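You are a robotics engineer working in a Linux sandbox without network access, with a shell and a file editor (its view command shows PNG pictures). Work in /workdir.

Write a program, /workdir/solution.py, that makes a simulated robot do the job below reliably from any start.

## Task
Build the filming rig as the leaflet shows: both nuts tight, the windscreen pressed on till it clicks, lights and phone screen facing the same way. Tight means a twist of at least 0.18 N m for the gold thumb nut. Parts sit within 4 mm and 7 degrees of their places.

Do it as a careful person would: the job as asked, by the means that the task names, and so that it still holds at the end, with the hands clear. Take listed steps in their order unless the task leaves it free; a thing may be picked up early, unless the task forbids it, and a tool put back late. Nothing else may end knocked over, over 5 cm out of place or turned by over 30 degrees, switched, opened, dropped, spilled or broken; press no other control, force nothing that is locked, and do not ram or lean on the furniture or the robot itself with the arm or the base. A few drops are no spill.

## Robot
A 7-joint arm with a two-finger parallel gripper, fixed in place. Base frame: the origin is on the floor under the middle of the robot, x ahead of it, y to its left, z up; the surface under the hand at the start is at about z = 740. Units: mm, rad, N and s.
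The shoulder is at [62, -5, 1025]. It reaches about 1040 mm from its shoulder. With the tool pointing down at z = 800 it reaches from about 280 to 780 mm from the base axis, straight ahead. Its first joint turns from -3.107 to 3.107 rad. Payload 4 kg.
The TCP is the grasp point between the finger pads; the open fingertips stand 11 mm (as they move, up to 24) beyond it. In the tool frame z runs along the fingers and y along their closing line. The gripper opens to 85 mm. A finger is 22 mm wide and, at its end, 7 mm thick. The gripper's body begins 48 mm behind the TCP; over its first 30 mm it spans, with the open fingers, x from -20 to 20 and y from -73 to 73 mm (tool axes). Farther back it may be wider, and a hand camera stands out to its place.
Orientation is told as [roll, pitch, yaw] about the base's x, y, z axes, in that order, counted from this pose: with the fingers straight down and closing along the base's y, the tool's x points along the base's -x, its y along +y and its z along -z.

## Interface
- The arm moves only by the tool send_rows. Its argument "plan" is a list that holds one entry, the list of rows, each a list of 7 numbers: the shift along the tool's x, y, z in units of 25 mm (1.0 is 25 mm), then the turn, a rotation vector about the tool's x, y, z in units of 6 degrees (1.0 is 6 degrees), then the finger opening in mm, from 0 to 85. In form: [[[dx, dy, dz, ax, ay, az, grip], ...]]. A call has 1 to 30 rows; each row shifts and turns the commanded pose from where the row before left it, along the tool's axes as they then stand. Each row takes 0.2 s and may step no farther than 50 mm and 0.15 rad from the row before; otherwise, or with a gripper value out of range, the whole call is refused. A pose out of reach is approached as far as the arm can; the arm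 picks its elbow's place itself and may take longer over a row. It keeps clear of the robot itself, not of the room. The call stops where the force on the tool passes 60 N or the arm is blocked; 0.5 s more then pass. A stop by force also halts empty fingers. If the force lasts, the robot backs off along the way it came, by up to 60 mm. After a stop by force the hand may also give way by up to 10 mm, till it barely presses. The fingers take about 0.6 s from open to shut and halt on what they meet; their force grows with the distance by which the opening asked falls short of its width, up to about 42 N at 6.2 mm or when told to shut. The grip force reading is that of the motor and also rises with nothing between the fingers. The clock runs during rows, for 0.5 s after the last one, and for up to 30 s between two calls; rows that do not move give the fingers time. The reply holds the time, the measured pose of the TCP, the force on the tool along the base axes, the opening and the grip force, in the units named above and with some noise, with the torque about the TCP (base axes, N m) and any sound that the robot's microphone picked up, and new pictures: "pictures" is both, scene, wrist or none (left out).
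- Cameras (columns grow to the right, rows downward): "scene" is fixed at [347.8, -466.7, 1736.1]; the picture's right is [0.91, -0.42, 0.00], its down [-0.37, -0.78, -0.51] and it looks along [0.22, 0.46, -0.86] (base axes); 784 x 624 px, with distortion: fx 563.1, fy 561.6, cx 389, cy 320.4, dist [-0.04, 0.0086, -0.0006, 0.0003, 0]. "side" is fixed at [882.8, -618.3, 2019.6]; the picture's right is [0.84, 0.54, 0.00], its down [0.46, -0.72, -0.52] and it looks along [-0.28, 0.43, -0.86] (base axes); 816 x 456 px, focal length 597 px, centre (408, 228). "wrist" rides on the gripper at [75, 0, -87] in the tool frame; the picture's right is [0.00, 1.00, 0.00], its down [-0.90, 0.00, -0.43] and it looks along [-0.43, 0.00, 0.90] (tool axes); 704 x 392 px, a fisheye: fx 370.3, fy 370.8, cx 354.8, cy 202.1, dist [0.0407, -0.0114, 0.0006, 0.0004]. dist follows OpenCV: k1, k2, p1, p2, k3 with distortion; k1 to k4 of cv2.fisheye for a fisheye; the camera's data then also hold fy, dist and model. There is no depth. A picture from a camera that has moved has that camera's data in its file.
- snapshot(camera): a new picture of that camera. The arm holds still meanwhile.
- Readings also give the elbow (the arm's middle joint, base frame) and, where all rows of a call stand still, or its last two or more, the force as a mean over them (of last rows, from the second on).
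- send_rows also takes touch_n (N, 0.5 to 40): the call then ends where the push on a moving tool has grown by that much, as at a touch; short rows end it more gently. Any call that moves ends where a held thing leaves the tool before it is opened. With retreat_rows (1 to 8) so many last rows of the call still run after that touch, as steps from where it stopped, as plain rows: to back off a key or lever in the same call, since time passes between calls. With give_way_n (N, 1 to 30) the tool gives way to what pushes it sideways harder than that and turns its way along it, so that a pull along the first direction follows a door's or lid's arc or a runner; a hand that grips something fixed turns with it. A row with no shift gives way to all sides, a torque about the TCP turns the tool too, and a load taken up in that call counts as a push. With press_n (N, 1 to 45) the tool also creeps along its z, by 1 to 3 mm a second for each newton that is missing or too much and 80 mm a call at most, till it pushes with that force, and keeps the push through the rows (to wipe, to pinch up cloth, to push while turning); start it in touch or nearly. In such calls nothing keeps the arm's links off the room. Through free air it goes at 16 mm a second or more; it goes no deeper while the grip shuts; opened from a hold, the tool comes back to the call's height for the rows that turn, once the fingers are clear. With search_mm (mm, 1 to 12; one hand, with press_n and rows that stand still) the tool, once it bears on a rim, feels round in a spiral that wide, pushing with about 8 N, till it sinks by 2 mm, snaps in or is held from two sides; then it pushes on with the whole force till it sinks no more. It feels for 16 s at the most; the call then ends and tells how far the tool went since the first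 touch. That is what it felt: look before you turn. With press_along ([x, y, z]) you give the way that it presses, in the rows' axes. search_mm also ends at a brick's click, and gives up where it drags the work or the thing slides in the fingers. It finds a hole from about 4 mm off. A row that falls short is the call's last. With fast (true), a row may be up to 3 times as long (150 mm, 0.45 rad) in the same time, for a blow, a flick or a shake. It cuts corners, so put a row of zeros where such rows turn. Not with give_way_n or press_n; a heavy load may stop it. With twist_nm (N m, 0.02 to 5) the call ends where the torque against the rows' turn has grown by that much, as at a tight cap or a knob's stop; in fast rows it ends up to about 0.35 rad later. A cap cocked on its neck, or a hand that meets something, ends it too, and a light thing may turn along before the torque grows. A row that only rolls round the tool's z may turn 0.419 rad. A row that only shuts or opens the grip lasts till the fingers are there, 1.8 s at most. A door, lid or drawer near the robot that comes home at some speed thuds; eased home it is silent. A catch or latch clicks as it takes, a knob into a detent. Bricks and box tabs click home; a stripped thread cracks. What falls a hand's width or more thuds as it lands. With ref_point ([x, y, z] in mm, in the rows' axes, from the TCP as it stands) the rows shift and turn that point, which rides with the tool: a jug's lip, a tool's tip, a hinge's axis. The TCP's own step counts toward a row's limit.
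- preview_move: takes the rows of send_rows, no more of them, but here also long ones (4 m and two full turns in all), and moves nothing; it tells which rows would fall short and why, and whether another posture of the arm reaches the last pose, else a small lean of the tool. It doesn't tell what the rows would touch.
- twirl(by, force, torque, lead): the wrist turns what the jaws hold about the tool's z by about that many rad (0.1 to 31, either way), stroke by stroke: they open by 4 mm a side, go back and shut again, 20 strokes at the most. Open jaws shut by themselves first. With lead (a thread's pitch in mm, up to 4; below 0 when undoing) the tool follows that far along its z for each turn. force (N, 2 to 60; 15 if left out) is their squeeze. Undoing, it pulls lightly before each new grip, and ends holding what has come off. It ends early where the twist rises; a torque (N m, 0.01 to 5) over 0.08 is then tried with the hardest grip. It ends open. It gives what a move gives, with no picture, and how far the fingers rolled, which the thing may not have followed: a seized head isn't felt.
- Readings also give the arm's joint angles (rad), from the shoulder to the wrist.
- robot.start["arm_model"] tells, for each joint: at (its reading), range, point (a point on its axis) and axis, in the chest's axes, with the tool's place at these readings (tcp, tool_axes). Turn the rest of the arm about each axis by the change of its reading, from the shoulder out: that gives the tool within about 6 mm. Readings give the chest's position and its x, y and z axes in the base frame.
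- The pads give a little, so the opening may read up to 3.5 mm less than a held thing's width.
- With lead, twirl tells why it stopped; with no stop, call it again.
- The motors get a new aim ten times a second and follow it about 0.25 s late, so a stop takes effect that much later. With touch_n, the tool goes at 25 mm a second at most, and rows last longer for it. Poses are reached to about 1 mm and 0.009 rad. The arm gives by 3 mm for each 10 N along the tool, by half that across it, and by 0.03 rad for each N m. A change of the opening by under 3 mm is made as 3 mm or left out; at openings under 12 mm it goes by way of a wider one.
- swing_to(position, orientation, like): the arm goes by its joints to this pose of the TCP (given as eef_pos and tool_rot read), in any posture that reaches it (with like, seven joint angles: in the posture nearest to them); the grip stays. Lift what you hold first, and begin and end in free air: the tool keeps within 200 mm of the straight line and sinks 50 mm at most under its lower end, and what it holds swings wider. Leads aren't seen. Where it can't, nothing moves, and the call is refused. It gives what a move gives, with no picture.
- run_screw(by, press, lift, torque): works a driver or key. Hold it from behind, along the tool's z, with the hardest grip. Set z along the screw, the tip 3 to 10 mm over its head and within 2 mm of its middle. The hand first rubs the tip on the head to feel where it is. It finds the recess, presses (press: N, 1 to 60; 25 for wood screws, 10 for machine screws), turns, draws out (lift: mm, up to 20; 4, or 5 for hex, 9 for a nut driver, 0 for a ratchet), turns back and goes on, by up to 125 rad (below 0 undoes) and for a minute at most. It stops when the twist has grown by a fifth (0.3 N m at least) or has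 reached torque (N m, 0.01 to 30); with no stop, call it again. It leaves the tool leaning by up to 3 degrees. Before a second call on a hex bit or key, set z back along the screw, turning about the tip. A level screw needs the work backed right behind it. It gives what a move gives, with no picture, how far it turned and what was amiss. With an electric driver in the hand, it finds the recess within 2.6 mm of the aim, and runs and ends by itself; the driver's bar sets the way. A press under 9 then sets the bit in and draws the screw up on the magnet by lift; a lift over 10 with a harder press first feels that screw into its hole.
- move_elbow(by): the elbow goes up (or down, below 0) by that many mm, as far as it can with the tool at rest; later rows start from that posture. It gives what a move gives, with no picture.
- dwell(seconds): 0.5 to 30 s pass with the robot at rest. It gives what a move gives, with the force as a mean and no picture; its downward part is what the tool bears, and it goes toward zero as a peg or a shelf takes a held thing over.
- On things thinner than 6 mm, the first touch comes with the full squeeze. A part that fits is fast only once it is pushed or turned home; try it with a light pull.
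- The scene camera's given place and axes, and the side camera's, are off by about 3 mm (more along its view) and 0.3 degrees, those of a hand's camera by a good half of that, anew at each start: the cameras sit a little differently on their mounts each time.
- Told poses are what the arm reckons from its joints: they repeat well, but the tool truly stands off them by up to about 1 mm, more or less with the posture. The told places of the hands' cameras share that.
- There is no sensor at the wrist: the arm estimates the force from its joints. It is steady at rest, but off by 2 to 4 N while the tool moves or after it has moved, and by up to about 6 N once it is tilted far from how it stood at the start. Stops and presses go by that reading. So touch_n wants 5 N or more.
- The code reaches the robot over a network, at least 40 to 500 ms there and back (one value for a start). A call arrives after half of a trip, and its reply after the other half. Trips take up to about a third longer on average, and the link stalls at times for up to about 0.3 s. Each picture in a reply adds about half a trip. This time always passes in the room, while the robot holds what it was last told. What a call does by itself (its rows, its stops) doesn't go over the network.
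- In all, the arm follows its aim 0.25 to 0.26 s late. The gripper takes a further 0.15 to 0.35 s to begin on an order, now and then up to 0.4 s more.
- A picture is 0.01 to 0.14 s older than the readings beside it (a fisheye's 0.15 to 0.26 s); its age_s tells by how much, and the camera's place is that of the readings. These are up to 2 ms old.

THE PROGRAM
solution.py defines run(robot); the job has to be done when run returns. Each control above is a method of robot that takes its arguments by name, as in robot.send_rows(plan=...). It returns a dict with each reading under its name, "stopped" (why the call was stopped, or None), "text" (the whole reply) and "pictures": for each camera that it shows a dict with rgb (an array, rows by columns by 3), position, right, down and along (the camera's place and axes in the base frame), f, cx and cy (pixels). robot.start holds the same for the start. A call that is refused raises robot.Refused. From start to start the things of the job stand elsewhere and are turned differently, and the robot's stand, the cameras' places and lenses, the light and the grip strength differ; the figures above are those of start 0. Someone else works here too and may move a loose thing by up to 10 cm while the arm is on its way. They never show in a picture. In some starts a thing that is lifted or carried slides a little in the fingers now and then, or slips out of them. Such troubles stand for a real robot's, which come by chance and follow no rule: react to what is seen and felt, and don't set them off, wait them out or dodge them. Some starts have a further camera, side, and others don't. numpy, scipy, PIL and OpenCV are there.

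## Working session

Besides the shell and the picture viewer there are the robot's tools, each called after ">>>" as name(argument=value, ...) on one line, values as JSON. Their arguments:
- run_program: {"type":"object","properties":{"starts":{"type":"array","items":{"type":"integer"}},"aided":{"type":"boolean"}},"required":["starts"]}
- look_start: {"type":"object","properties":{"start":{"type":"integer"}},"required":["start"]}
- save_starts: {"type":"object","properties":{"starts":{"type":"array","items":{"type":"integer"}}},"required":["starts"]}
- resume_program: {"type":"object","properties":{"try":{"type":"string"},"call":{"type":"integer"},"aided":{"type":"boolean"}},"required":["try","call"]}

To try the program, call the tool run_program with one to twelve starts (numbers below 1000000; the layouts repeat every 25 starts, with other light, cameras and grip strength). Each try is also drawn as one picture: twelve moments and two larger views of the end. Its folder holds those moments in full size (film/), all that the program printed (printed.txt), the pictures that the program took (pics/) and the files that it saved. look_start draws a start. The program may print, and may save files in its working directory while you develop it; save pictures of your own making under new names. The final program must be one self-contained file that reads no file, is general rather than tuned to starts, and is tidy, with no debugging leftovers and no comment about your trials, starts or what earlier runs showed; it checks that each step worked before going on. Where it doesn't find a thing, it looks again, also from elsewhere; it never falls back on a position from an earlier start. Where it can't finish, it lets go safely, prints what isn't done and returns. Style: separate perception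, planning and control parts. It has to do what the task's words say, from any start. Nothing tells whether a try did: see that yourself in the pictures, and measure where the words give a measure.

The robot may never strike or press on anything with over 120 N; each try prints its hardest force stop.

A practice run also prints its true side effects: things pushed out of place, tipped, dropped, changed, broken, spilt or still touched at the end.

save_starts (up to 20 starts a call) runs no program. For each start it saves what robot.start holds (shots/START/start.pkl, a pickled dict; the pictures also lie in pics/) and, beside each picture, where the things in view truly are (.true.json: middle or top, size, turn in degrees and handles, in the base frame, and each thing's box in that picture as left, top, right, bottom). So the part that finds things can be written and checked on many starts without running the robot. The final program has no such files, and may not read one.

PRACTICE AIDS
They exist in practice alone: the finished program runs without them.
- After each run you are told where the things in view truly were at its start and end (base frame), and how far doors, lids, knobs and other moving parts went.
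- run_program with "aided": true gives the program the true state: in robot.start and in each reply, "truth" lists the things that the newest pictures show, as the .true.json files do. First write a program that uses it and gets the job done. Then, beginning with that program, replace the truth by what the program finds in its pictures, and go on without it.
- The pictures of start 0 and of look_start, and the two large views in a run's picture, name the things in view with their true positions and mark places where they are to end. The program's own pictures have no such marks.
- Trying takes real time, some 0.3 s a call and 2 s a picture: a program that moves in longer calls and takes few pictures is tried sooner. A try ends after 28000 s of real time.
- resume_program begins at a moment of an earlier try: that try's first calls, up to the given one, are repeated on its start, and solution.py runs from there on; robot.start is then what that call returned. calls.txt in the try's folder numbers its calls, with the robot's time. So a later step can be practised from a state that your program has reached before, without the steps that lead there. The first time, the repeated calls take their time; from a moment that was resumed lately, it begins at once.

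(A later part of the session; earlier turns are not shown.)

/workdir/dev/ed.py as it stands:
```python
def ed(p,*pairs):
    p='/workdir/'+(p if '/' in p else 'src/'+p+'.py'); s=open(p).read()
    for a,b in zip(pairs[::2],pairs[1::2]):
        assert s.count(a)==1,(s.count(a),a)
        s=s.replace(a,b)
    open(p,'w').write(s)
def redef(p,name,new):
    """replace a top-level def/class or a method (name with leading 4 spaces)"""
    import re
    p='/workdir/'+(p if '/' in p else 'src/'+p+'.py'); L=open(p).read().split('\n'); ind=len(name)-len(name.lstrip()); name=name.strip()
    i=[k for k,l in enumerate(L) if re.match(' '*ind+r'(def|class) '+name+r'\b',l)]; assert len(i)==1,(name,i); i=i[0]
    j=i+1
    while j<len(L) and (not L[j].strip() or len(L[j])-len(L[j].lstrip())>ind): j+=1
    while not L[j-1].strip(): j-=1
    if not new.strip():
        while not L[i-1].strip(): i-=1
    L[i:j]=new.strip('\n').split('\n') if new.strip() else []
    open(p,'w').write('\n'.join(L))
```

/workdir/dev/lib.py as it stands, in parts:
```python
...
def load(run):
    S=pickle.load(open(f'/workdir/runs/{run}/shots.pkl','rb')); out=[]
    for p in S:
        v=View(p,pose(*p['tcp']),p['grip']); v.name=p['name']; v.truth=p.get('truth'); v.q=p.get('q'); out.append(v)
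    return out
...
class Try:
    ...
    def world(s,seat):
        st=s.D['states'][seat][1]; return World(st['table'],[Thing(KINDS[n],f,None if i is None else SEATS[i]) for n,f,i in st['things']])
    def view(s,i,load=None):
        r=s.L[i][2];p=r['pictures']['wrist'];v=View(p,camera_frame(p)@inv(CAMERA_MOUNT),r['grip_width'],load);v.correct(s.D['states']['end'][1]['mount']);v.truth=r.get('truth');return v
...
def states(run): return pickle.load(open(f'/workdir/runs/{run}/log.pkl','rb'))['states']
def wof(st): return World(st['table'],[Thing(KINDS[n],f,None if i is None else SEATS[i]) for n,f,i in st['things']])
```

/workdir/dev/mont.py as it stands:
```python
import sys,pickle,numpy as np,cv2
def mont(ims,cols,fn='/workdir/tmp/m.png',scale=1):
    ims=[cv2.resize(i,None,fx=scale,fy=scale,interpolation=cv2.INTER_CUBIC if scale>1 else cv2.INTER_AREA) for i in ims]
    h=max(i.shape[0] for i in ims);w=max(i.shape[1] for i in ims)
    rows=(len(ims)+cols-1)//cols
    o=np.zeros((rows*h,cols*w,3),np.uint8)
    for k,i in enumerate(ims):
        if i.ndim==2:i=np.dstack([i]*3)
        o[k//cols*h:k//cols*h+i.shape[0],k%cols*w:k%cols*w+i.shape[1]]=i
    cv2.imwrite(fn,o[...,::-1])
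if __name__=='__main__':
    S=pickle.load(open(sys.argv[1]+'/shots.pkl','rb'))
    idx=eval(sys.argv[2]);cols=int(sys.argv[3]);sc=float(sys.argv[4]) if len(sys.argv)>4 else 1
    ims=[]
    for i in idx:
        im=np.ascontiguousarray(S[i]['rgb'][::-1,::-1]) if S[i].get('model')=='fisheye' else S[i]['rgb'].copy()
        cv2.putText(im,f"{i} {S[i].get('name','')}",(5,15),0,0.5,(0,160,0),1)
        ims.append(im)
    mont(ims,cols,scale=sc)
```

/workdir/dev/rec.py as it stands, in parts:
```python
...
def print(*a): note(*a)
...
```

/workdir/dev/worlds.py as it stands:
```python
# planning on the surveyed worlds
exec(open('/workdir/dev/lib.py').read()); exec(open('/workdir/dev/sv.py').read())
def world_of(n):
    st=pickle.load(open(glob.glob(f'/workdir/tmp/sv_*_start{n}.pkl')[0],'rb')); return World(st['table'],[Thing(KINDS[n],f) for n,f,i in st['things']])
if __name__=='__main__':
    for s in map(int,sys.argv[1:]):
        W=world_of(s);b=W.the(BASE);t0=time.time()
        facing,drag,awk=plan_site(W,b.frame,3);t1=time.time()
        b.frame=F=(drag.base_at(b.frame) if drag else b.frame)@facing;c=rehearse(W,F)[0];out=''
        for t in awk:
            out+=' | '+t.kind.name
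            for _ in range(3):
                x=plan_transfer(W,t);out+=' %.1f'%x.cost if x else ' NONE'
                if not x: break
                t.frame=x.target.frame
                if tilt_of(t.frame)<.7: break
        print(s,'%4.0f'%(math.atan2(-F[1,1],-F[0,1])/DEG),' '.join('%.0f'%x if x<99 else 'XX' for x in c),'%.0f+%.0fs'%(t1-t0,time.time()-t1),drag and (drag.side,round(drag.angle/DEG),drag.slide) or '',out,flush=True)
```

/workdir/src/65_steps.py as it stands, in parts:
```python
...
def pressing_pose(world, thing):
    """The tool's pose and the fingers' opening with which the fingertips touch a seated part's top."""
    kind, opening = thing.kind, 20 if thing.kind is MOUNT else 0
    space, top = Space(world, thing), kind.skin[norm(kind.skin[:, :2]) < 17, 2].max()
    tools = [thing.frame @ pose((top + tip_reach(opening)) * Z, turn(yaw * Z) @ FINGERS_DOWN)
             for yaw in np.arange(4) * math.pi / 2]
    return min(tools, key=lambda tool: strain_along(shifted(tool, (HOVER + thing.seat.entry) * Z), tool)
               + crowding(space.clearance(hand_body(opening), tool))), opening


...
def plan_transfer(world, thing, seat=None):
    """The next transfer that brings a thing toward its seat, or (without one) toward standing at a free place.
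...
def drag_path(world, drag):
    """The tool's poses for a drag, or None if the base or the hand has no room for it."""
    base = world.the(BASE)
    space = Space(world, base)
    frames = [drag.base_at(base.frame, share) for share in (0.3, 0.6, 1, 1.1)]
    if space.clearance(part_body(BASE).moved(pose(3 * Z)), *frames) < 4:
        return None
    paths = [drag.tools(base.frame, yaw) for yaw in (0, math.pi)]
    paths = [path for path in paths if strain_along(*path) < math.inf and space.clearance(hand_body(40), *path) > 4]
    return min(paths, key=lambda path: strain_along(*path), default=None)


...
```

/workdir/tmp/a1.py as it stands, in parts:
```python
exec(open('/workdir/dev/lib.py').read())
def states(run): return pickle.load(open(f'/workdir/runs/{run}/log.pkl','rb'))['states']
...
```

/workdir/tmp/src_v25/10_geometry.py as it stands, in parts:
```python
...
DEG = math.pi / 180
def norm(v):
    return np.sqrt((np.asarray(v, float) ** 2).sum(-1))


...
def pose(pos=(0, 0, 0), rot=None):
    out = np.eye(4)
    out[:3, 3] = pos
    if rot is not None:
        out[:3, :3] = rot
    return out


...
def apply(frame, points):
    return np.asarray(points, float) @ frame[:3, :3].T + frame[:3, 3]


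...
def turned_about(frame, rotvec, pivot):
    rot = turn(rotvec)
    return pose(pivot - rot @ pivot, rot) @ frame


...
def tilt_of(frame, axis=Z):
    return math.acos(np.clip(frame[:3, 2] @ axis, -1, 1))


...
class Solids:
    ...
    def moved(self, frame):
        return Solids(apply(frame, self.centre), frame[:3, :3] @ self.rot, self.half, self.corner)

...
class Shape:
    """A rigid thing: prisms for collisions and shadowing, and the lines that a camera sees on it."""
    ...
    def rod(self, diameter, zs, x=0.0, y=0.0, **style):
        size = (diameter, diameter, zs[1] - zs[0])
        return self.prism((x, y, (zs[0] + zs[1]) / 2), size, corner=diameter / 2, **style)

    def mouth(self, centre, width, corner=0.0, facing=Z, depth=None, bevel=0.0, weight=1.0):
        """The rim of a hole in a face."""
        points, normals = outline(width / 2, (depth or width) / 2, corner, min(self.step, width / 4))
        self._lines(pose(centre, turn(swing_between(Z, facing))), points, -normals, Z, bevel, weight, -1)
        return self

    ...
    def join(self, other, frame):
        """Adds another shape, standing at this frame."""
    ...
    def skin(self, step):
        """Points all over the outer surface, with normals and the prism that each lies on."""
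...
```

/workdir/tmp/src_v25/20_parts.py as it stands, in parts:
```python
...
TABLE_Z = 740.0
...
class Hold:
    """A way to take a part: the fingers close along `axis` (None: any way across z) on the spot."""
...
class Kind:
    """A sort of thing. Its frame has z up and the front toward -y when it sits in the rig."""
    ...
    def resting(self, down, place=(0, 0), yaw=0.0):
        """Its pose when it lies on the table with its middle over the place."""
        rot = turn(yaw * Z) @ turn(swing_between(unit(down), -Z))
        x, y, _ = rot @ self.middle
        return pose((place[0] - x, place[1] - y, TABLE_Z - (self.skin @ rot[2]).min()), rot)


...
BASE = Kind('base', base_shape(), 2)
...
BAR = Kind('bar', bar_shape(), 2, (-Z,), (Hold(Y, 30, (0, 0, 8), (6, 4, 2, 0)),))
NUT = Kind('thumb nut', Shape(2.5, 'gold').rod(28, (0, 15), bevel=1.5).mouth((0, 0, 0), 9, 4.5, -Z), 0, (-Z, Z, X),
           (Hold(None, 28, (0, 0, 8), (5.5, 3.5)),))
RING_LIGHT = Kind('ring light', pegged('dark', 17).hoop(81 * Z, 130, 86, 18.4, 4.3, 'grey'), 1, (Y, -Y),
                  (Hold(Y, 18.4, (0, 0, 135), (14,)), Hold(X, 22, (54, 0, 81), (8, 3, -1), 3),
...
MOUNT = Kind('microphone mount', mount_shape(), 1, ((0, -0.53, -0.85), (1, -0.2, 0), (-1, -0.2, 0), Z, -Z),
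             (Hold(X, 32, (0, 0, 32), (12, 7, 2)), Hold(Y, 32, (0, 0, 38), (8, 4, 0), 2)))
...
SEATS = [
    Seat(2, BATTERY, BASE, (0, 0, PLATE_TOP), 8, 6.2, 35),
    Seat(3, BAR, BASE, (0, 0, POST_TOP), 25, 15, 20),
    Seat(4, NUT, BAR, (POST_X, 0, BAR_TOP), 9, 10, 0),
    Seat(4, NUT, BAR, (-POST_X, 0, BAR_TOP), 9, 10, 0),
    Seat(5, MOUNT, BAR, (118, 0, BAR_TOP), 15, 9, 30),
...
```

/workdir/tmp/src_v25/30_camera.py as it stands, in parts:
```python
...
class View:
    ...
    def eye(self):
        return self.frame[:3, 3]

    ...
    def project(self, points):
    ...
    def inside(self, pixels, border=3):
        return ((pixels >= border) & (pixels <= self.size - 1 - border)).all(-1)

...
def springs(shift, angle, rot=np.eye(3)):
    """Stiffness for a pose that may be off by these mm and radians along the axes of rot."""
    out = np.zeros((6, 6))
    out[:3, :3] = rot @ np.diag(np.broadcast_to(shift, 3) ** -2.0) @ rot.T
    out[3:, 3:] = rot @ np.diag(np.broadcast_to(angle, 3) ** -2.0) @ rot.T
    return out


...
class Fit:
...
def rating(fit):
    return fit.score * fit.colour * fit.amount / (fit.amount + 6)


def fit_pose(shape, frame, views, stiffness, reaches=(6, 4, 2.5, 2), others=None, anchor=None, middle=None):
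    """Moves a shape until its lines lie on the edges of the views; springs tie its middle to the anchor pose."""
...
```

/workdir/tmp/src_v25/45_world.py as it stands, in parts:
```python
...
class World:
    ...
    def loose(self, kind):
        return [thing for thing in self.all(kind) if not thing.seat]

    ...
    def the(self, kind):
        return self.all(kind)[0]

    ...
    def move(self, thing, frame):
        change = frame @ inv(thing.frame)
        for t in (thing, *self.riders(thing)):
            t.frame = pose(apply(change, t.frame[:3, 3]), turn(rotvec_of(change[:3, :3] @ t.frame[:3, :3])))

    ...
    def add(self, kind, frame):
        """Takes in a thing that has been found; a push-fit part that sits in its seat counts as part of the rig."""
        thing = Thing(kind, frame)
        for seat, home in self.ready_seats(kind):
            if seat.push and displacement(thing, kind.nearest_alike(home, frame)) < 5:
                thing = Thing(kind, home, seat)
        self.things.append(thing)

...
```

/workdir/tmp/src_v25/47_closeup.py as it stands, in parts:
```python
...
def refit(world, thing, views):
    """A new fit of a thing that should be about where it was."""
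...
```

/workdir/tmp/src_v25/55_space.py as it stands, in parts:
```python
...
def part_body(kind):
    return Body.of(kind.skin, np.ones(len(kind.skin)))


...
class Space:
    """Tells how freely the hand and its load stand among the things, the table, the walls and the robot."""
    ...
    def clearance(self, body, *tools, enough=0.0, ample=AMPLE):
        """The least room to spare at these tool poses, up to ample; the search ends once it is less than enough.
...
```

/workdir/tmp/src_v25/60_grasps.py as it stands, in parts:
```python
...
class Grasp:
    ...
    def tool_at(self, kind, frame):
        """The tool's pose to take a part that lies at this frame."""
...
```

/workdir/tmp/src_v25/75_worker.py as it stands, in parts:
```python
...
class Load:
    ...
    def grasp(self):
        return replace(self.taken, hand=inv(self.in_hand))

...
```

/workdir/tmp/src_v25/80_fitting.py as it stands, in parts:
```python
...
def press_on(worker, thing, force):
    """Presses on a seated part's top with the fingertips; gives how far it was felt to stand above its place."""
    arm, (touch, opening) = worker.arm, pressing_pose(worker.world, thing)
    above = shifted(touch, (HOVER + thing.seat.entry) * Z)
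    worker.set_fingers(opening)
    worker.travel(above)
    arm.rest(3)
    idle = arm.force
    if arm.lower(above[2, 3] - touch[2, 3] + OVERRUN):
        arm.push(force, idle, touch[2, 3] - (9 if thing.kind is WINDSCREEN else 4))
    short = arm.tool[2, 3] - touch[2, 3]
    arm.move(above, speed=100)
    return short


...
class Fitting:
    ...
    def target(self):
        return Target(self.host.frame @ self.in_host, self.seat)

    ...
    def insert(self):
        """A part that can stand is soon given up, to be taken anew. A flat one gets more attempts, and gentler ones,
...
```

View /workdir/tmp/m.png

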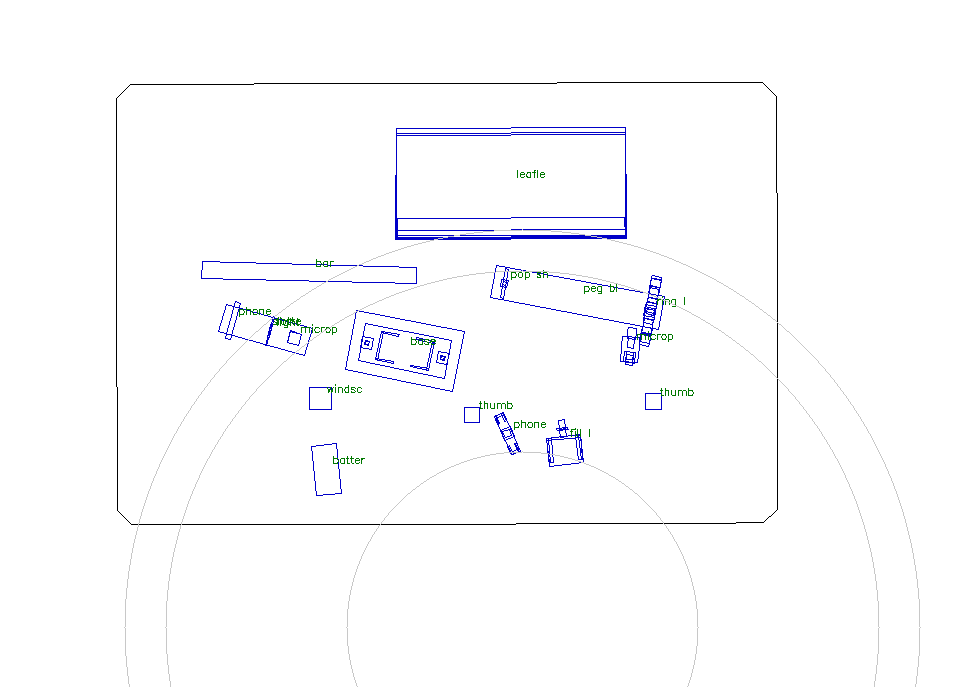

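```bash
cd /workdir && export OMP_NUM_THREADS=1 OPENBLAS_NUM_THREADS=1 && cat > tmp/a3.py <<'E'
exec(open('/workdir/dev/worlds.py').read().split("if __name__")[0])
print([ (n,round(world_of(n).the(BASE).frame[2,3]-740,1)) for n in list(range(100,124))+[1,51]])
for r in sorted(glob.glob('runs/025*')):
    S=states(r[5:]); print(r[5:],' '.join('%.1f'%(wof(S[k][1]).the(BASE).frame[2,3]-740) for k in S if isinstance(k,int)))
E
python3 tmp/a3.py | sed 's/np.float64//g'; cat src/47_closeup.py; sed -n 1,166p src/45_world.py
```

```text
[(100, (0.2)), (101, (-2.3)), (102, (0.8)), (103, (0.7)), (104, (-0.4)), (105, (-0.5)), (106, (0.4)), (107, (0.4)), (108, (1.4)), (109, (0.4)), (110, (1.2)), (111, (0.6)), (112, (0.6)), (113, (0.3)), (114, (1.6)), (115, (0.3)), (116, (2.1)), (117, (0.4)), (118, (0.6)), (119, (1.0)), (120, (-0.4)), (121, (0.3)), (122, (-1.1)), (123, (-0.4)), (1, (-0.5)), (51, (0.0))]
025_start126 1.7 2.0 1.6 1.6 1.6 1.6 1.6 1.6 1.6
025_start128 1.1 -0.0 0.1 0.1 0.1 0.1 0.1 0.1 0.1 0.1 0.1 0.1 0.1
025_start142 0.4 -0.4 -0.0 -0.0 -0.0 -0.0 -0.0 -0.0 -0.0 -0.0 -0.0
025_start148 -1.2 -1.4 -1.7 -1.7 -1.7 -1.7 -1.7 -1.7 -1.7 -1.7 -1.7 -1.7 -1.7
025_start149 0.3 0.1 -0.4 -0.4
025_start151 -2.1 -2.5 -2.3 -2.3 -2.3 -2.3 -2.3 -2.3 -2.3
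025_start154 -0.1 -1.0 -0.2 -0.2 -0.2 -0.2 -0.4 -0.4 -0.4 -0.4 -0.4 -0.4 -0.4
025_start168 -0.5 -1.1 -1.0 -1.0 -1.0 -1.0 -1.0 -1.0 -1.0 -1.0 -1.0

# =====================================================================================
# Perception: following things from close by
# =====================================================================================

RESTING = springs((5, 5, 0.6), (0.002, 0.002, 0.1))
STANDING = springs((5, 5, 0.6), (0.005, 0.005, 0.03))
HOSTING = springs((1.5, 1.5, 0.5), (0.005, 0.005, 0.02))
SEATED = springs((0.8, 0.8, 4), (0.03, 0.03, 0.03))


def visible_share(thing, views, others):
    """How much of a thing the best of the views shows."""
    points = apply(thing.frame, thing.kind.skin[::max(1, len(thing.kind.skin) // 40)])
    others = others.near(thing.middle, thing.kind.radius + 150)
    return max(view.shows(points, others).mean() for view in views)


def refit(world, thing, views):
    """A new fit of a thing that should be about where it was."""
    stiffness = STANDING if thing.seat or is_stored(thing) else RESTING
    others = world.solids(thing)
    fit = examine(thing.kind, thing.frame, views, others, stiffness, (7, 4, 2.5, 2))
    if rating(fit) < 0.6:
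        fit = polished(thing.kind, fit, views, others, stiffness, 2.5)
    return fit


def find_again(world, thing, views, doubt=CERTAIN):
    """Refits a thing; if that rates below `doubt`, it is also searched for round its place."""
    fit = refit(world, thing, views)
    if rating(fit) < doubt and not thing.seat and not is_stored(thing):
        elsewhere = world.search_near(thing.kind, thing.middle, 140, views, thing, *world.riders(thing))
        if rating(elsewhere) > max(1.15 * rating(fit), CONVINCING):
            return replace(elsewhere, frame=thing.kind.nearest_alike(elsewhere.frame, thing.frame))
    return fit


def note_changes(world, views, *left_out, doubt=ABSENT):
    """Checks all that the views show well and takes note of what has been moved.
    Gives the things that were found elsewhere, and those that were not found."""
    moved, gone = [], []
    for thing in world.things:
        near = [view for view in views if norm(view.eye - thing.middle) < 600]
        in_rig = thing.seat or (thing.kind is BASE and world.riders(thing))
        if in_rig or thing in left_out or not near or visible_share(thing, near, world.solids(thing)) < 0.7:
            continue
        fit = find_again(world, thing, near, doubt)
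        if rating(fit) < ABSENT:
            gone.append(thing)
        elif rating(fit) > CONVINCING and displacement(thing, fit.frame) > 8:
            world.move(thing, fit.frame)
            moved.append(thing)
    return moved, gone


def follow_rig(world, views):
    """Finds the base again, together with all that has been fitted to it."""
    base, shape = world.the(BASE), Shape(4)
    parts = [base, *world.riders(base)]
    for part in parts:
        shape.join(part.kind.shape, inv(base.frame) @ part.frame)
    rig = Thing(Kind('rig', shape), base.frame)
    fit = find_again(World(world.table, [rig] + [t for t in world.things if t not in parts]), rig, views)
    if rating(fit) > PRESENT:
        world.move(base, BASE.nearest_alike(fit.frame, base.frame))


def fit_in_seat(world, thing, views):
    return examine(thing.kind, thing.frame, views, world.solids(thing), SEATED)


def has_fallen(world, thing, views):
    """Whether a part of the rig is not seen in its seat, but lies near by."""
    return (rating(fit_in_seat(world, thing, views)) < ABSENT and
            rating(world.search_near(thing.kind, thing.middle, 250, views, thing, *world.riders(thing))) > CONVINCING)


def stands_proud(world, thing, views):
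    """Whether a part of the rig is seen to stand too high in its seat."""
    others = world.solids(thing)
    fits = [examine(thing.kind, shifted(thing.frame, up * Z), views, others, HOSTING) for up in (0, 2, 4, 7, 10, 13, 16)]
    return max(map(rating, fits[2:])) > max(1.08 * max(map(rating, fits[:2])), PRESENT)

# =====================================================================================
# Perception: the picture of the whole table
# =====================================================================================

WANTED = (BAR, PEG_BLOCK, SLOTTED_BLOCK, BASE, RING_LIGHT, POP_SHIELD, PHONE, FILTER, MICROPHONE,
          CRADLE, MOUNT, WINDSCREEN, NUT, NUT, LEAFLET, BATTERY, FILL_LIGHT)
ABSENT, PRESENT, CONVINCING, CERTAIN = 0.15, 0.25, 0.34, 0.45    # ratings of a fit


def is_stored(thing):
    """Whether a part stands in one of the blocks."""
    return (not thing.seat and any(kind is thing.kind for kind, _, _ in STORES)
            and tilt_of(thing.frame) < 0.3 and thing.frame[2, 3] > TABLE_Z + 3)


def displacement(thing, frame):
    """How far, at the most, a thing's surface is from where it would be at this frame."""
    points = thing.kind.skin * (1 if thing.kind.turns else Z)
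    return norm(apply(frame, points) - apply(thing.frame, points)).max()


class World:
    """The table and the things that have been found on it."""

    def __init__(self, table=None, things=()):
        self.table, self.things = table, list(things)

    def copy(self):
        return World(self.table, [replace(thing) for thing in self.things])

    def with_moved(self, thing, frame):
        """A copy in which the thing stands at this frame, and the thing's counterpart in it."""
        world = self.copy()
        twin = world.things[self.things.index(thing)]
        world.move(twin, frame)
        return world, twin

    def loose(self, kind):
        return [thing for thing in self.all(kind) if not thing.seat]

    def open_seats(self):
        return [seat for seat in SEATS if not any(thing.seat is seat for thing in self.things)]

    def all(self, kind):
        return [thing for thing in self.things if thing.kind is kind]

    def the(self, kind):
        return self.all(kind)[0]

    def missing(self):
        return [kind for i, kind in enumerate(WANTED) if WANTED[:i + 1].count(kind) > len(self.all(kind))]

    def lacks_parts(self):
        return any(kind.holds or kind is BASE for kind in self.missing())

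    def solids(self, *left_out):
        return Solids.union([thing.solids for thing in self.things if thing not in left_out])

    def riders(self, thing):
        """What goes along when this thing is moved."""
        direct = [t for t in self.things if (t.seat.host is thing.kind if t.seat else
                                             is_stored(t) and any(s[:2] == (t.kind, thing.kind) for s in STORES))]
        return direct + [t for rider in direct for t in self.riders(rider)]

    def move(self, thing, frame):
        change = frame @ inv(thing.frame)
        for t in (thing, *self.riders(thing)):
            t.frame = pose(apply(change, t.frame[:3, 3]), turn(rotvec_of(change[:3, :3] @ t.frame[:3, :3])))

    def ready_seats(self, kind):
        """The open seats for a part whose host is in the rig, each with its pose."""
        hosts = [thing for thing in self.things if thing.seat or thing.kind is BASE]
        return [(seat, host.frame @ pose(seat.place)) for seat in self.open_seats() if seat.kind is kind
                for host in hosts if host.kind is seat.host]

    def add(self, kind, frame):
        """Takes in a thing that has been found; a push-fit part that sits in its seat counts as part of the rig."""
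        thing = Thing(kind, frame)
        for seat, home in self.ready_seats(kind):
            if seat.push and displacement(thing, kind.nearest_alike(home, frame)) < 5:
                thing = Thing(kind, home, seat)
        self.things.append(thing)

    def strike_off(self, thing):
        gone = (thing, *self.riders(thing))
        self.things = [t for t in self.things if t not in gone]

    def inset(self, places):
        """How far these places lie within the table's edges."""
        local = (places[..., :2] - self.table[:2, 3]) @ self.table[:2, :2]
        return (TABLE.size[:2] / 2 - np.abs(local)).min(-1)

    def find_table(self, views, bearing):
        guess = SHOULDER + 600 * heading(bearing)
        plane = Field(views, guess - 1150, guess + 1150, 8, Solids())
        fit = search(TABLE, plane, Solids(), lambda places: norm(places - guess[:2]) < 400)
        if rating(fit) > 0.25:
            away = (fit.frame[:3, 3] - SHOULDER) @ fit.frame[:3, 1] > 0
            self.table = fit.frame if away else fit.frame @ HALF_TURN

    def search_berths(self, kind, views):
        """The best fit of a part among the places where the blocks or the rig hold it."""
        berths = [block.frame @ pose(place) for stored, block_kind, place in STORES if stored is kind
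                  for block in self.all(block_kind)] + [home for _, home in self.ready_seats(kind)]
        frames = [berth @ pose(rot=turn(i * math.pi / 2 * Z)) for berth in berths for i in range(4 // (kind.turns or 4))]
        others = self.solids()
        return max((examine(kind, frame, views, others, STORED) for frame in frames), key=rating, default=Fit(np.eye(4)))

    def search_near(self, kind, place, radius, views, *left_out):
        """The best fit of a thing round a place. The table's edges easily pass for a thing's, so fits there count less."""
        others, reach = self.solids(*left_out), radius + kind.radius + 15
        plane = Field(views, place - reach, place + reach, 4 if kind.large else 2, others)

        def allowed(places):
            return (norm(places - place[:2]) < radius) & (self.inset(places) > 0)

        def best(propped):
            fit = search(kind, plane, others, allowed, propped)
            return replace(fit, score=fit.score * (0.7 if self.inset(apply(fit.frame, kind.skin)).min() < 8 else 1))

        lying = best(False)
        propped = lying if rating(lying) > 0.55 or kind.large else best(True)
        return propped if rating(propped) > 1.15 * rating(lying) else lying

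    def search_table(self, kind, plane):
        """The best fit of a thing anywhere on the table; doubtful places are searched more closely."""
        best, tried = Fit(np.eye(4)), [SHOULDER[:2]]

        def allowed(places):
            untried = (norm(places[:, None] - tried) > 70).all(1)
            return untried & (self.inset(places) > (0.7 * kind.size[1] if kind.large else 35))

        while rating(best) < CONVINCING and len(tried) < 5:
            fit = search(kind, plane, self.solids(), allowed)
            if rating(fit) > CERTAIN or not fit.amount:
                return max(best, fit, key=rating)
            place = apply(fit.frame, kind.middle)
            best = max(best, fit, self.search_near(kind, place, 70, plane.views), key=rating)
            tried.append(place[:2])
        return best

    def find_missing(self, views, kinds=WANTED, convincing=CONVINCING):
        """Searches the blocks and the whole table for what has not been found yet."""
        corners, fields = apply(self.table, TABLE.skin), {}
        for kind in [kind for kind in self.missing() if kind in kinds]:
            fit = self.search_berths(kind, views)
            if rating(fit) < (0.85 * convincing if is_stored(Thing(kind, fit.frame)) else CERTAIN):
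                cell, border = (4, 200) if kind.large else (2.5, 50)
                if cell not in fields:
                    fields[cell] = Field(views, corners.min(0) - border, corners.max(0) + border, cell, self.solids())
                fit = max(fit, self.search_table(kind, fields[cell]), key=rating)
                if rating(fit) < convincing:
                    continue
            self.add(kind, fit.frame)


def survey(views, bearing):
    """Finds the table, which lies toward the bearing, and the things on it; also gives how the hand camera sits."""
    world, mount_error = World(), calibrate(views)
    world.find_table(views, bearing)
    if world.table is not None:
        world.find_missing(views, (BAR, PEG_BLOCK, SLOTTED_BLOCK))
        mount_error = calibrate(views, world.things)
        world.find_missing(views)
    return world, mount_error
```

```bash
cd /workdir && for r in runs/025*; do echo -n "${r:5} grasp dz: "; grep -B1 "  width" $r/notes.txt | grep refit | sed -E 's/.*T\[ *([-0-9.]+) +([-0-9.]+) +([-0-9.]+) *\].*/\3/' | cut -c1-5 | tr '\n' ' '; echo; echo -n "     home: ";  grep -E "  home " $r/notes.txt | awk '{printf "%s ", $4}'; echo -n " | pressed: "; grep PRESSED $r/notes.txt | sed -E 's/.*PRESSED ([a-z]{3}).*short ([-0-9.]+).*/\1 \2/' | tr '\n' ' '; echo; done; python3 - <<'E'
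import json,glob
z=set()
for f in glob.glob('/workdir/shots/*/pics/*scene*.true.json'):
    d=json.load(open(f)); d=d if isinstance(d,list) else d.get('things',d)
    for t in d:
        if 'rig base' in t['name']: z.add(round(t.get('centre',t.get('middle'))[2],1))
print(z)
E
```

```text
025_start126 grasp dz: -1.2 -2. -2.9 -2.7 -1.9 -1.9 -1.9 -1.5 -2.5 -2. -2.8 -2.2 
     home: 3.63 0.97 -0.7 -1.05 -0.87 -1.42 -2.4 0.21  | pressed: bat -1.54 bar -1.15 pho -2.34 
025_start128 grasp dz: -0.5 -0.9 -0.8 -0.7 -0.9 -0.2 -0.6 0.6 -0.5 -0.1 -0.5 -0.2 0.2 -0.2 -0.2 
     home: 0.98 0.3 -0.63 -2.11 -0.99 -1.33 -0.58 -0.76 -1.59 -1.34 -1.85  | pressed: fil -0.47 pho -0.61 
025_start142 grasp dz: -1.1 -0.8 -0.8 -0.2 0.2 -0.2 0.2 0.6 -0.6 -0.7 -0.4 -0.4 -0.6 
     home: 1.41 0.57 -4.82 -1.34 -1.97 -1.06 0.71 0.42 -0.3 -2.24 -1.88  | pressed: mic -0.4 rin -0.8 fil -1.08 mic -1.46 pop -2.17 
025_start148 grasp dz: 0.1 0.2 -0.6 -0.3 0.1 0.1 0. 0.1 0.8 0.5 0.8 -1. 0.8 1.2 0.4 0.5 
     home: 4.95 1.96 0.11 -0.85 -1.24 -1.08 0.33 -0.75 -0.13 -0.5 -3.17  | pressed: bat 1.2 rin 0.27 
025_start149 grasp dz: 1.1 -0.4 -0.6 -1. -0.1 -0.7 
     home: 0.38 1.47  | pressed: 
025_start151 grasp dz: 2.7 1.3 0.6 1.1 0.4 0.4 0.3 1.1 1.7 3. 2.1 1.2 1.1 2.3 
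     home: 0.12 1.88 3.22 2.45 0.01 -1.39 -1.35 -0.23 1.75 -0.38  | pressed: bar 3.36 bar 3.16 bar 3.15 bar 3.25 bar 2.61 bar 2.61 pho 1.58 
025_start154 grasp dz: 1.2 1.6 1.1 1.8 0. 0.1 -0.3 -0.2 1.2 -0.7 0.1 0.6 0. 0. 1.2 1. 0.1 
     home: 0.07 -0.45 0.04 3.74 -0.13 -1.1 -2.11 0.71 1.13 -0.39 1.29 -0.51  | pressed: bat 0.29 bar -0.49 fil -10.28 fil -9.58 pho -0.3 fil -1.06 mic -1.15 lig -0.31 pop -2.29 
025_start168 grasp dz: 0.6 0.2 -0.4 0.4 0.9 1.3 1.2 2.2 0.9 0.6 0.5 1.1 0.6 0.8 1. 
     home: 0.77 0.8 -0.49 -1.2 -0.54 3.17 2.83 0.19 0.37 -0.4 -1.55  | pressed: rin 0.43 fil 1.26 mic -0.04 
{786.0}
```

```bash
cd /workdir && export OMP_NUM_THREADS=1 OPENBLAS_NUM_THREADS=1 && cat > dev/slips.py <<'E'
import glob,pickle,re,sys
import numpy as np
n=0
for f in sorted(glob.glob('/workdir/runs/%s/notes.txt'%(sys.argv[1] if sys.argv[1:] else '*'))):
    T=open(f).read().split('\n'); n+=1
    if not any('slipped' in l for l in T): continue
    L=pickle.load(open(f.replace('notes.txt','log.pkl'),'rb'))['log']
    w=None
    for j,l in enumerate(T):
        if '  width' in l: w=int(re.match(r'\[(\d+)',l)[1])
        if 'slipped' in l and w:
            i=int(re.match(r'\[(\d+)',l)[1]); a,b=L[w][2],L[i][2]
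            near=next((x for x in T[j:j+6] if 'NEAR' in x),'')
            print(f[14:-10],l[l.index('the')+4:l.index(' slipped')],'calls',w,i,L[i][0],'dt %.1f'%(b['time']-a['time']),'d',np.round(np.array(b['eef_pos'])-a['eef_pos']),'thud' if any('thud' in x for x in T[j-2:j+3]) else '',near[near.find('['  ,3):][:40])
print(n)
E
python3 dev/slips.py
```

```text
017_start52 battery calls 66 70 send_rows dt 5.1 d [-0.  0. 72.]  [ 5.15 12.68 12.56] tilt 0  T[ 2.   0.9 
017_start52 fill light calls 256 260 send_rows dt 5.9 d [  0.   1. 154.]  [ 1.28  0.98 40.28] tilt 0  T[1.5 0.3 0.
022_start142 battery calls 28 33 send_rows dt 8.8 d [   1. -151.   81.]  [ 27.83  -2.68 -71.76] tilt 12  T[-0.9 -
023_start148 thumb nut calls 49 54 send_rows dt 8.0 d [-238.  268.  118.] thud [   1.18   20.71 -117.71] tilt 0  T[ 1.5
023_start148 battery calls 68 73 send_rows dt 6.9 d [21. 90. 80.]  [ 11.13 -20.68 -79.56] tilt 0  T[ 0.3 -0
023_start148 fill light calls 228 232 send_rows dt 5.4 d [ -0.   0. 145.]  [  45.07   29.86 -172.7 ] tilt 91  T[ 0.
023_start149 thumb nut calls 220 222 send_rows dt 2.7 d [ 0. -0. 29.]  
025_start148 battery calls 68 73 send_rows dt 7.3 d [ 21. 167.  79.]  [  6.74 -24.33 -79.88] tilt 0  T[ 0.9 -0
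025_start148 bar calls 126 130 send_rows dt 5.6 d [  0.   0. 149.] thud [  19.99   -2.04 -148.74] tilt 0  T[ 0.8
025_start149 thumb nut calls 117 121 send_rows dt 5.3 d [  0.   0. 148.]  [  -5.32   -8.61 -141.6 ] tilt 90  T[-1.
025_start154 fill light calls 380 385 send_rows dt 6.9 d [ -2. -11.  99.] thud [ -1.67  -6.17 -97.56] tilt 91  T[ 1.7 -
025_start168 windscreen calls 416 420 send_rows dt 6.8 d [-0.  0. 37.]  [  0.39   1.43 -36.25] tilt 0  T[-1.3 -0
67
```

```bash
cd /workdir && export OMP_NUM_THREADS=1 OPENBLAS_NUM_THREADS=1 && grep -E "NEAR thumb" runs/023_start148/notes.txt runs/025_start149/notes.txt | cut -c1-150 | head -14; cat dev/pics.py; sed -n '/^def search(/,/^def calibrate(/p' src/40_finding.py; sed -n '/^def rating/,/^def polished/p' src/40_finding.py src/30_camera.py
```

```text
runs/023_start148/notes.txt:[60]   NEAR thumb nut 0.76(0.85/0.97/71) [   1.18   20.71 -117.71] tilt 0  T[ 1.5 -1.  -0.1] t0
runs/025_start149/notes.txt:[58]   NEAR thumb nut 0.74(0.83/0.97/70) [ 0.11  0.1  -0.83] tilt 0  T[-0.8  0.7 -0.6] t0
runs/025_start149/notes.txt:[127]   NEAR thumb nut 0.80(0.90/0.99/60) [  -5.32   -8.61 -141.6 ] tilt 90  T[-1.2  0.4 -0. ] t90
runs/025_start149/notes.txt:[164]   NEAR thumb nut 0.76(0.83/1.00/64) [-34.   -28.91  -0.21] tilt 90  T[-1.1  0.3  0.3] t90
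runs/025_start149/notes.txt:[177]   NEAR thumb nut 0.76(0.87/0.99/49) [-39.25 -28.99   0.12] tilt 90  T[-1.1  0.7  0.2] t90
runs/025_start149/notes.txt:[190]   NEAR thumb nut 0.79(0.89/1.00/48) [-39.55 -28.78   0.13] tilt 90  T[-1.5  1.   0.1] t90
runs/025_start149/notes.txt:[205]   NEAR thumb nut 0.81(0.91/1.00/46) [-16.8  -41.22   0.28] tilt 90  T[-0.7  0.4  0.1] t90
runs/025_start149/notes.txt:[220]   NEAR thumb nut 0.74(0.84/0.98/55) [  2.32 -44.2    0.06] tilt 90  T[-1.   0.6  0.1] t90
# pics.py RUN COLS SCALE CALL[:x0,y0,x1,y1]...
import sys; sys.path.insert(0,'/workdir/dev')
from replay import *; from mont import mont
L=full_log(sys.argv[1])['log']; ims=[]
for a in sys.argv[4:]:
    i,_,c=a.partition(':'); im=np.ascontiguousarray(L[int(i)][2]['pictures']['wrist']['rgb'])
    if c: x0,y0,x1,y1=map(int,c.split(',')); im=im[y0:y1,x0:x1].copy()
    cv2.putText(im,i,(3,12),0,.4,(0,160,0),1); ims.append(im)
mont(ims,int(sys.argv[2]),scale=float(sys.argv[3]))
def search(kind, plane, others, allowed, propped=False):
    """The best fit of a thing that lies somewhere in the field: on the table, or propped up by something."""
    rests = [kind.resting(down) for down in kind.downs]
    if propped:
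        rests = [shifted(frame, 20 * Z) for frame in rests]
        rests += [kind.resting(turn(swing_between(-Z, unit(down))) @ (slope * way - Z)) for down in kind.downs
                  for way in (X, Y, -X, -Y) for slope in ((0.3,) if len(kind.downs) > 2 else (0.3, 0.75))]
    guesses = [itertools.islice((guess for guess in lying_guesses(kind, rest, plane, allowed)
                                 if can_lie(kind, guess[1], others, 9 if propped else 6, propped)), 10) for rest in rests]
    ranked = sorted(((score * 0.95 ** rank, frame) for some in guesses for rank, (score, frame) in enumerate(some)),
                    key=lambda guess: -guess[0])
    fits, stiffness = [], LOOSE if propped else LYING
    for score, frame in ranked[:30 if propped else 14]:
        if score > 0.35 * ranked[0][0]:
            reach = 2 * plane.cell * max(v.focal[0] / norm(v.eye - frame[:3, 3]) for v in plane.views)
            fit = examine(kind, frame, plane.views, others, stiffness, (max(reach, 5), max(reach / 2, 4), 3, 2, 2))
            if can_lie(kind, fit.frame, others, 4, propped):
                fits.append(fit)
    better = [polished(kind, fit, plane.views, others, stiffness) for fit in sorted(fits, key=rating)[-2:]]
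    fits += [fit for fit in better if can_lie(kind, fit.frame, others, 5, propped)]
    return max(fits, key=rating, default=Fit(np.eye(4)))


def calibrate_fixed(view, things):
    """How a fixed camera truly sits against its told place: it must see the things where they have been found."""
    shape = Shape(4)
    for thing in things:
        shape.join(thing.kind.shape, thing.frame)
    fit = fit_pose(shape, np.eye(4), [view], springs(4, 0.005), (9, 7, 5, 4, 3, 2, 2), middle=view.eye)
    return inv(fit.frame @ view.told) @ view.told


def calibrate(views, things=()):
def rating(fit):
    return fit.score * fit.colour * fit.amount / (fit.amount + 6)


def fit_pose(shape, frame, views, stiffness, reaches=(6, 4, 2.5, 2), others=None, anchor=None, middle=None):
    """Moves a shape until its lines lie on the edges of the views; springs tie its middle to the anchor pose."""
    middle = shape.solids.centre.mean(0) if middle is None else middle
    anchor = frame if anchor is None else anchor
    fit = Fit(frame)
    for reach in reaches:
        found = [m for m in (match_edges(v, shape, frame, reach, others) for v in views) if m]
        if not found:
            return Fit(frame)
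        pivot = apply(frame, middle)
        columns = np.vstack([twist_columns(m, pivot) for m in found])
        gap, weight, trust = (np.concatenate([getattr(m, k) for m in found]) for k in ('gap', 'weight', 'trust'))
        strain = np.concatenate([pivot - apply(anchor, middle), rotvec_of(frame[:3, :3] @ anchor[:3, :3].T)])
        step, normal = robust_step(columns, gap, weight * trust, 0.4 * reach, stiffness, strain)
        frame = twisted(frame, step, pivot)
        hits = trust * np.exp(-0.5 * ((gap - columns @ step) / 0.8) ** 2)
        fit = Fit(frame, (weight * hits).sum() / weight.sum(), weight.sum(), normal)
    return fit
```

```bash
cd /workdir && export OMP_NUM_THREADS=1 OPENBLAS_NUM_THREADS=1 && cat > tmp/a4.py <<'E'
exec(open('/workdir/dev/lib.py').read())
T=Try('025_start149'); ims=[]
for i in range(121,222):
    r=T.L[i][2]
    if isinstance(r,str) or 'wrist' not in (r.get('pictures') or {}): continue
    v=T.view(i)
    for t in v.truth:
        if 'nut' in t['name'] and t['tilt']>45 and norm(v.eye-t['centre'])<330:
            p=v.project(np.array([t['centre']],float))[0].astype(int); h=int(26*370/norm(v.eye-t['centre']))
            if v.inside(p[None].astype(float),h)[0]:
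                im=cv2.resize(v.rgb[p[1]-h:p[1]+h,p[0]-h:p[0]+h],(160,160),interpolation=cv2.INTER_CUBIC); cv2.putText(im,str(i),(3,12),0,.4,(0,160,0),1); ims.append(im)
mont(ims[:18],6)
E
python3 tmp/a4.py
```

```text
(no output)
```

View /workdir/tmp/m.png

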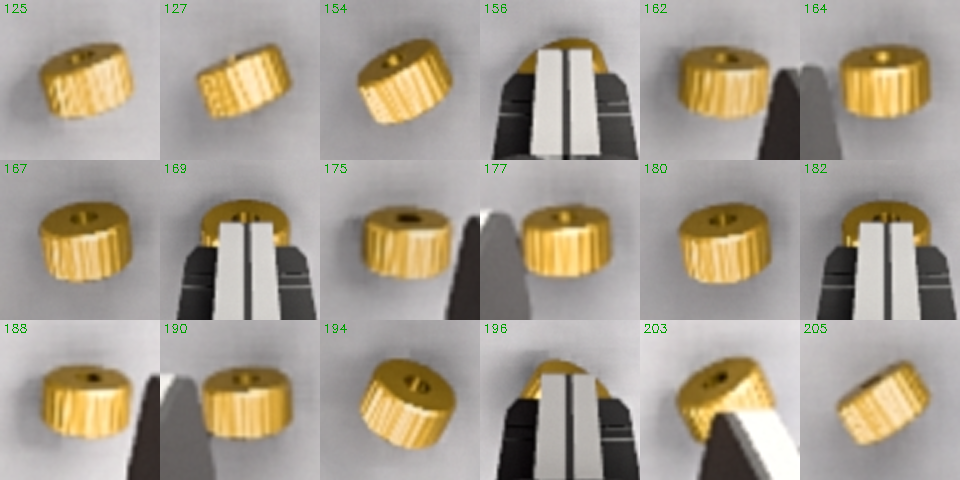

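```bash
cd /workdir && export OMP_NUM_THREADS=1 OPENBLAS_NUM_THREADS=1 && sed -n '/^def examine/,/^def can_lie/p' src/40_finding.py | head -60; grep -n "def mouth" -A12 src/10_geometry.py; cat > tmp/a5.py <<'E'
exec(open('/workdir/dev/lib.py').read())
T=Try('025_start149'); S=states('025_start149')
bore=Shape(1.5).rod(1,(0,1),weight=0).mouth((0,0,0),9,4.5,-Z)
def ev(frame,views):
    out=[]
    for f in (frame,turned_about(frame,math.pi*frame[:3,0],apply(frame,NUT.middle))):
        a=fit_pose(bore,f,views,springs(.3,.01),(2,2)); out.append('%.2f/%.0f'%(a.score,a.amount))
    return out
for k,vs in (('c127',(125,127)),('c164',(162,164)),('c177',(175,177)),('c190',(188,190)),('c205',(203,205)),('c220',(218,220))):
    ks=[x for x in S if isinstance(x,str) and x[0]=='c' and int(x[1:])>=int(k[1:])]
    W=wof(S[ks[0]][1]); n=W.loose(NUT)[0]
    print(k,n.frame[:3,2],ev(n.frame,[T.view(i) for i in vs]))
W=wof(S[2][1])
for n in W.loose(NUT):
    vs=[T.view(i) for i in range(1,118) if not isinstance(T.L[i][2],str) and 'wrist' in (T.L[i][2].get('pictures') or {})]
    for v in vs:
        if norm(v.eye-n.middle)<380:
            f=refit(W,n,[v])
            if rating(f)>.4: print(ev(f.frame,[v]),end=' ')
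E
python3 tmp/a5.py
```

```text
def examine(kind, frame, views, others, stiffness, reaches=(6, 4, 2.5, 2), anchor=None, middle=None):
    """Fits a thing from a guessed pose on, and rates the result by its edges and colours."""
    others = others.near(apply(frame, kind.middle), kind.radius + 150)
    views = best_views(kind, frame, views, others, 8 if kind.radius > 250 else 4)
    fit = fit_pose(kind.shape, frame, views, stiffness, reaches, others, anchor, middle)
    fit.colour = colour_agreement(kind, fit.frame, views, others)
    return fit


def polished(kind, fit, views, others, stiffness, nudge=4.0):
    """A line may have caught the edge beside its own: tries again from poses close by, as long as that helps."""
    for _ in range(3):
        frame, rot = fit.frame, fit.frame[:3, :3]
        lengthwise = unit(rot[:, (kind.size * norm(rot[:2].T)).argmax()] * (1, 1, 0))
        ways = [far * way for way in (lengthwise, np.cross(Z, lengthwise)) for far in ((1, 2.5, 4) if kind.large else (1,))]
        starts = [shifted(frame, side * nudge * way) for way in ways for side in (1, -1)]
        starts += [turned_about(frame, side * 1.5 * nudge / kind.radius * Z, apply(frame, kind.middle)) for side in (1, -1)]
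        before = rating(fit)
        fit = max([fit] + [examine(kind, start, views, others, stiffness, (5, 4, 3, 2), frame) for start in starts], key=rating)
        if rating(fit) < before + 0.03:
            break
    return fit


def can_lie(kind, frame, others, play, propped):
192:    def mouth(self, centre, width, corner=0.0, facing=Z, depth=None, bevel=0.0, weight=1.0):
193-        """The rim of a hole in a face."""
194-        points, normals = outline(width / 2, (depth or width) / 2, corner, min(self.step, width / 4))
195-        self._lines(pose(centre, turn(swing_between(Z, facing))), points, -normals, Z, bevel, weight, -1)
196-        return self
197-
198-    def hoop(self, centre, outer, inner, thickness, bevel, colour):
199-        """A ring about the y axis."""
200-        frame, middle = pose(centre, AXIS_FRAMES['y']), (outer + inner) / 4
201-        for a in spread(0, 2 * math.pi, math.pi / 8):
202-            rot = turn(a * Y)
203-            size = ((outer - inner) / 2 - 3, thickness - 1, 0.42 * middle)
204-            self.prism(centre + rot @ X * (middle - 0.3), size, corner=2, colour=colour, weight=0, rot=rot)
c127 [-0.  0.  1.] ['0.00/0', '0.00/0']
c164 [-0.8  -0.61  0.  ] ['0.59/13', '0.12/6']
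c177 [ 0.8  0.6 -0. ] ['0.09/6', '0.64/13']
c190 [ 0.8   0.61 -0.  ] ['0.07/6', '0.49/13']
c205 [ 0.37  0.93 -0.  ] ['0.06/3', '0.61/10']Traceback (most recent call last):
  File "/workdir/tmp/a5.py", line 11, in <module>
    W=wof(S[ks[0]][1]); n=W.loose(NUT)[0]
            ~~^^^
IndexError: list index out of range
```

```bash
cd /workdir && export OMP_NUM_THREADS=1 OPENBLAS_NUM_THREADS=1 && cat > tmp/e.py <<'E'
import sys; sys.path.insert(0,'dev')
from ed import *
ed('20_parts','''NUT = Kind('thumb nut', Shape(2.5, 'gold').rod(28, (0, 15), bevel=1.5).mouth((0, 0, 0), 9, 4.5, -Z), 0, (-Z, Z, X),
           (Hold(None, 28, (0, 0, 8), (5.5, 3.5)),))
''','''NUT = Kind('thumb nut', Shape(2.5, 'gold').rod(28, (0, 15), bevel=1.5), 0, (-Z, Z, X),
           (Hold(None, 28, (0, 0, 8), (5.5, 3.5)), Hold(None, 28, (0, 0, 12), (3.5,), 2), Hold(None, 28, (0, 0, 3), (3.5,), 2)))
NUT_BORE = Shape(1.5).rod(1, (0, 1), weight=0).mouth((0, 0, 0), 9, 4.5, -Z)
''')
ed('40_finding','''def search(kind,''','''def bore_found(fit, views, others):
    """A nut's outline is the same either way up: turns the fit so that its open face is the one that shows a bore."""
    def evidence(frame):
        bore = fit_pose(NUT_BORE, frame, views, springs(0.3, 0.01), (2, 2), others)
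        return (bore.score - 0.3) * bore.amount + 0.5 * frame[2, 2]

    flipped = turned_about(fit.frame, math.pi * fit.frame[:3, 0], apply(fit.frame, NUT.middle))
    return replace(fit, frame=max(fit.frame, flipped, key=evidence))


def search(kind,''','''    return max(fits, key=rating, default=Fit(np.eye(4)))


def calibrate_fixed''','''    best = max(fits, key=rating, default=Fit(np.eye(4)))
    return bore_found(best, plane.views, others) if kind is NUT and fits else best


def calibrate_fixed''')
ed('80_fitting','''    short = arm.tool[2, 3] - touch[2, 3]
    arm.move(above''','''    short = arm.tool[2, 3] - touch[2, 3]
    arm.move(above''')
ed('65_steps','''    """The tool's pose and the fingers' opening with which the fingertips touch a seated part's top."""
    kind, opening = thing.kind, 20 if thing.kind is MOUNT else 0
    space, top = Space(world, thing), kind.skin[norm(kind.skin[:, :2]) < 17, 2].max()
''','''    """The tool's pose and the fingers' opening with which the fingertips touch a seated part's top.
    Its height is reckoned from the table's, which is known better than the camera sees it."""
    kind, opening, space = thing.kind, 20 if thing.kind is MOUNT else 0, Space(world, thing)
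    top = kind.skin[norm(kind.skin[:, :2]) < 17, 2].max() + TABLE_Z - world.the(BASE).frame[2, 3]
''','''    if space.clearance(part_body(BASE).moved(pose(3 * Z)), *frames) < 4:''','''    if space.clearance(part_body(BASE).moved(pose(6 * Z)), *frames) < 4:''')
E
python3 tmp/e.py; cat dev/sall.sh; cat dev/sv.py | head -40; cat > tmp/a6.py <<'E'
exec(open('/workdir/dev/lib.py').read())
S=states('025_start149')
def chain(W,t,seat):
    out=[]
    for _ in range(4):
        t0=time.time(); x=plan_transfer(W,t,seat)
        if not x: out.append('NONE'); break
        tool=x.grasp.tool_at(t.kind,t.frame)
        out.append('c%.1f pick%d place%d ->%s (%.0fs)'%(x.cost,tilt_of(tool,-Z)/DEG,tilt_of(x.target.frame@x.grasp.hand,-Z)/DEG,'SEAT' if x.target.seat else round(tilt_of(x.target.frame)/DEG),time.time()-t0))
        if x.target.seat: break
        t.frame=x.target.frame
    return out
for k in ('c164','c177','c205'):
    W=wof(S[k][1]); print(k,chain(W,W.loose(NUT)[0],SEATS[3]))
W=wof(S['c205'][1]); n=W.loose(NUT)[0]; n.frame=NUT.resting(Z,n.middle); print(chain(W,n,SEATS[3]))
E
sed -n '/^def chain/,/return out/p' tmp/a6.py >> dev/lib.py; python3 tmp/a6.py;  python3 dev/worlds.py 101 1 51
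```

```text
#!/bin/bash
cd /workdir; export OMP_NUM_THREADS=1 OPENBLAS_NUM_THREADS=1
python3 dev/survey.py $1 $(cd runs; ls -d 019_*) > tmp/s1.txt 2>&1 &
python3 dev/survey.py $1 $(cd runs; ls -d 020_*) > tmp/s2.txt 2>&1; wait; cat tmp/s1.txt tmp/s2.txt | grep -v 's    | low $'
# helpers for survey data
__n=__name__; __name__='x'; exec(open('/workdir/dev/survey.py').read().split("if __name__")[0].replace("exec(open('/workdir/dev/lib.py').read())","")); __name__=__n
def RUN(n): return [d.split('/')[-1] for d in sorted(glob.glob(f'/workdir/runs/*_start{n}'))][-1]
def sv(n,nv=8):
    run=RUN(n); V,b,truth,sc=survey_data(run,nv); st=pickle.load(open(f'/workdir/tmp/sv_{run}.pkl','rb'))
    for v in V: v.correct(st['mount'])
    return V,World(st['table'],[Thing(KINDS[n],f) for n,f,i in st['things']]),truth,sc
def true_of(truth,kind): return [x for x in truth if NAMES.get(kind.name,kind.name) in x['name']]
def true_frame(truth,kind):
    x=true_of(truth,kind)[0]; R=turn(x['yaw']*DEG*Z); return pose(x['centre']-R@kind.middle,R)
c164 ['c11.1 pick7 place16 ->90 (7s)', 'c7.4 pick45 place45 ->0 (5s)', 'c0.0 pick0 place0 ->SEAT (0s)']
c177 ['c8.0 pick37 place52 ->0 (5s)', 'c0.0 pick0 place0 ->SEAT (0s)']
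c205 ['c7.7 pick45 place45 ->0 (5s)', 'c0.0 pick0 place0 ->SEAT (0s)']
['c15.3 pick37 place52 ->90 (23s)', 'c7.4 pick45 place45 ->0 (5s)', 'c0.0 pick0 place0 ->SEAT (0s)']
101   -1 0 2 0 0 6 6 0 0 1 1 3 0 0 10+4s (1, 10, 0)  | microphone mount 9.3 | fill light 9.4 5.5
1  159 0 1 0 6 6 6 0 5 0 0 0 0 0 17+5s (1, -10, 0)  | thumb nut 5.0 | microphone mount 9.5 | fill light 9.8 5.9Traceback (most recent call last):
  File "/workdir/dev/worlds.py", line 8, in <module>
    facing,drag,awk=plan_site(W,b.frame,3);t1=time.time()
                    ~~~~~~~~~^^^^^^^^^^^^^
  File "/workdir/src/65_steps.py", line 242, in plan_site
    costs, awkward = rehearse(world, frame @ facing, bound)
                     ~~~~~~~~^^^^^^^^^^^^^^^^^^^^^^^^^^^^^^
  File "/workdir/src/65_steps.py", line 170, in rehearse
    cost, thing = 2 * crowding(seat_room(trial, seat) / 1.5 - 2), spare[0]
                                                                  ~~~~~^^^
IndexError: list index out of range
```

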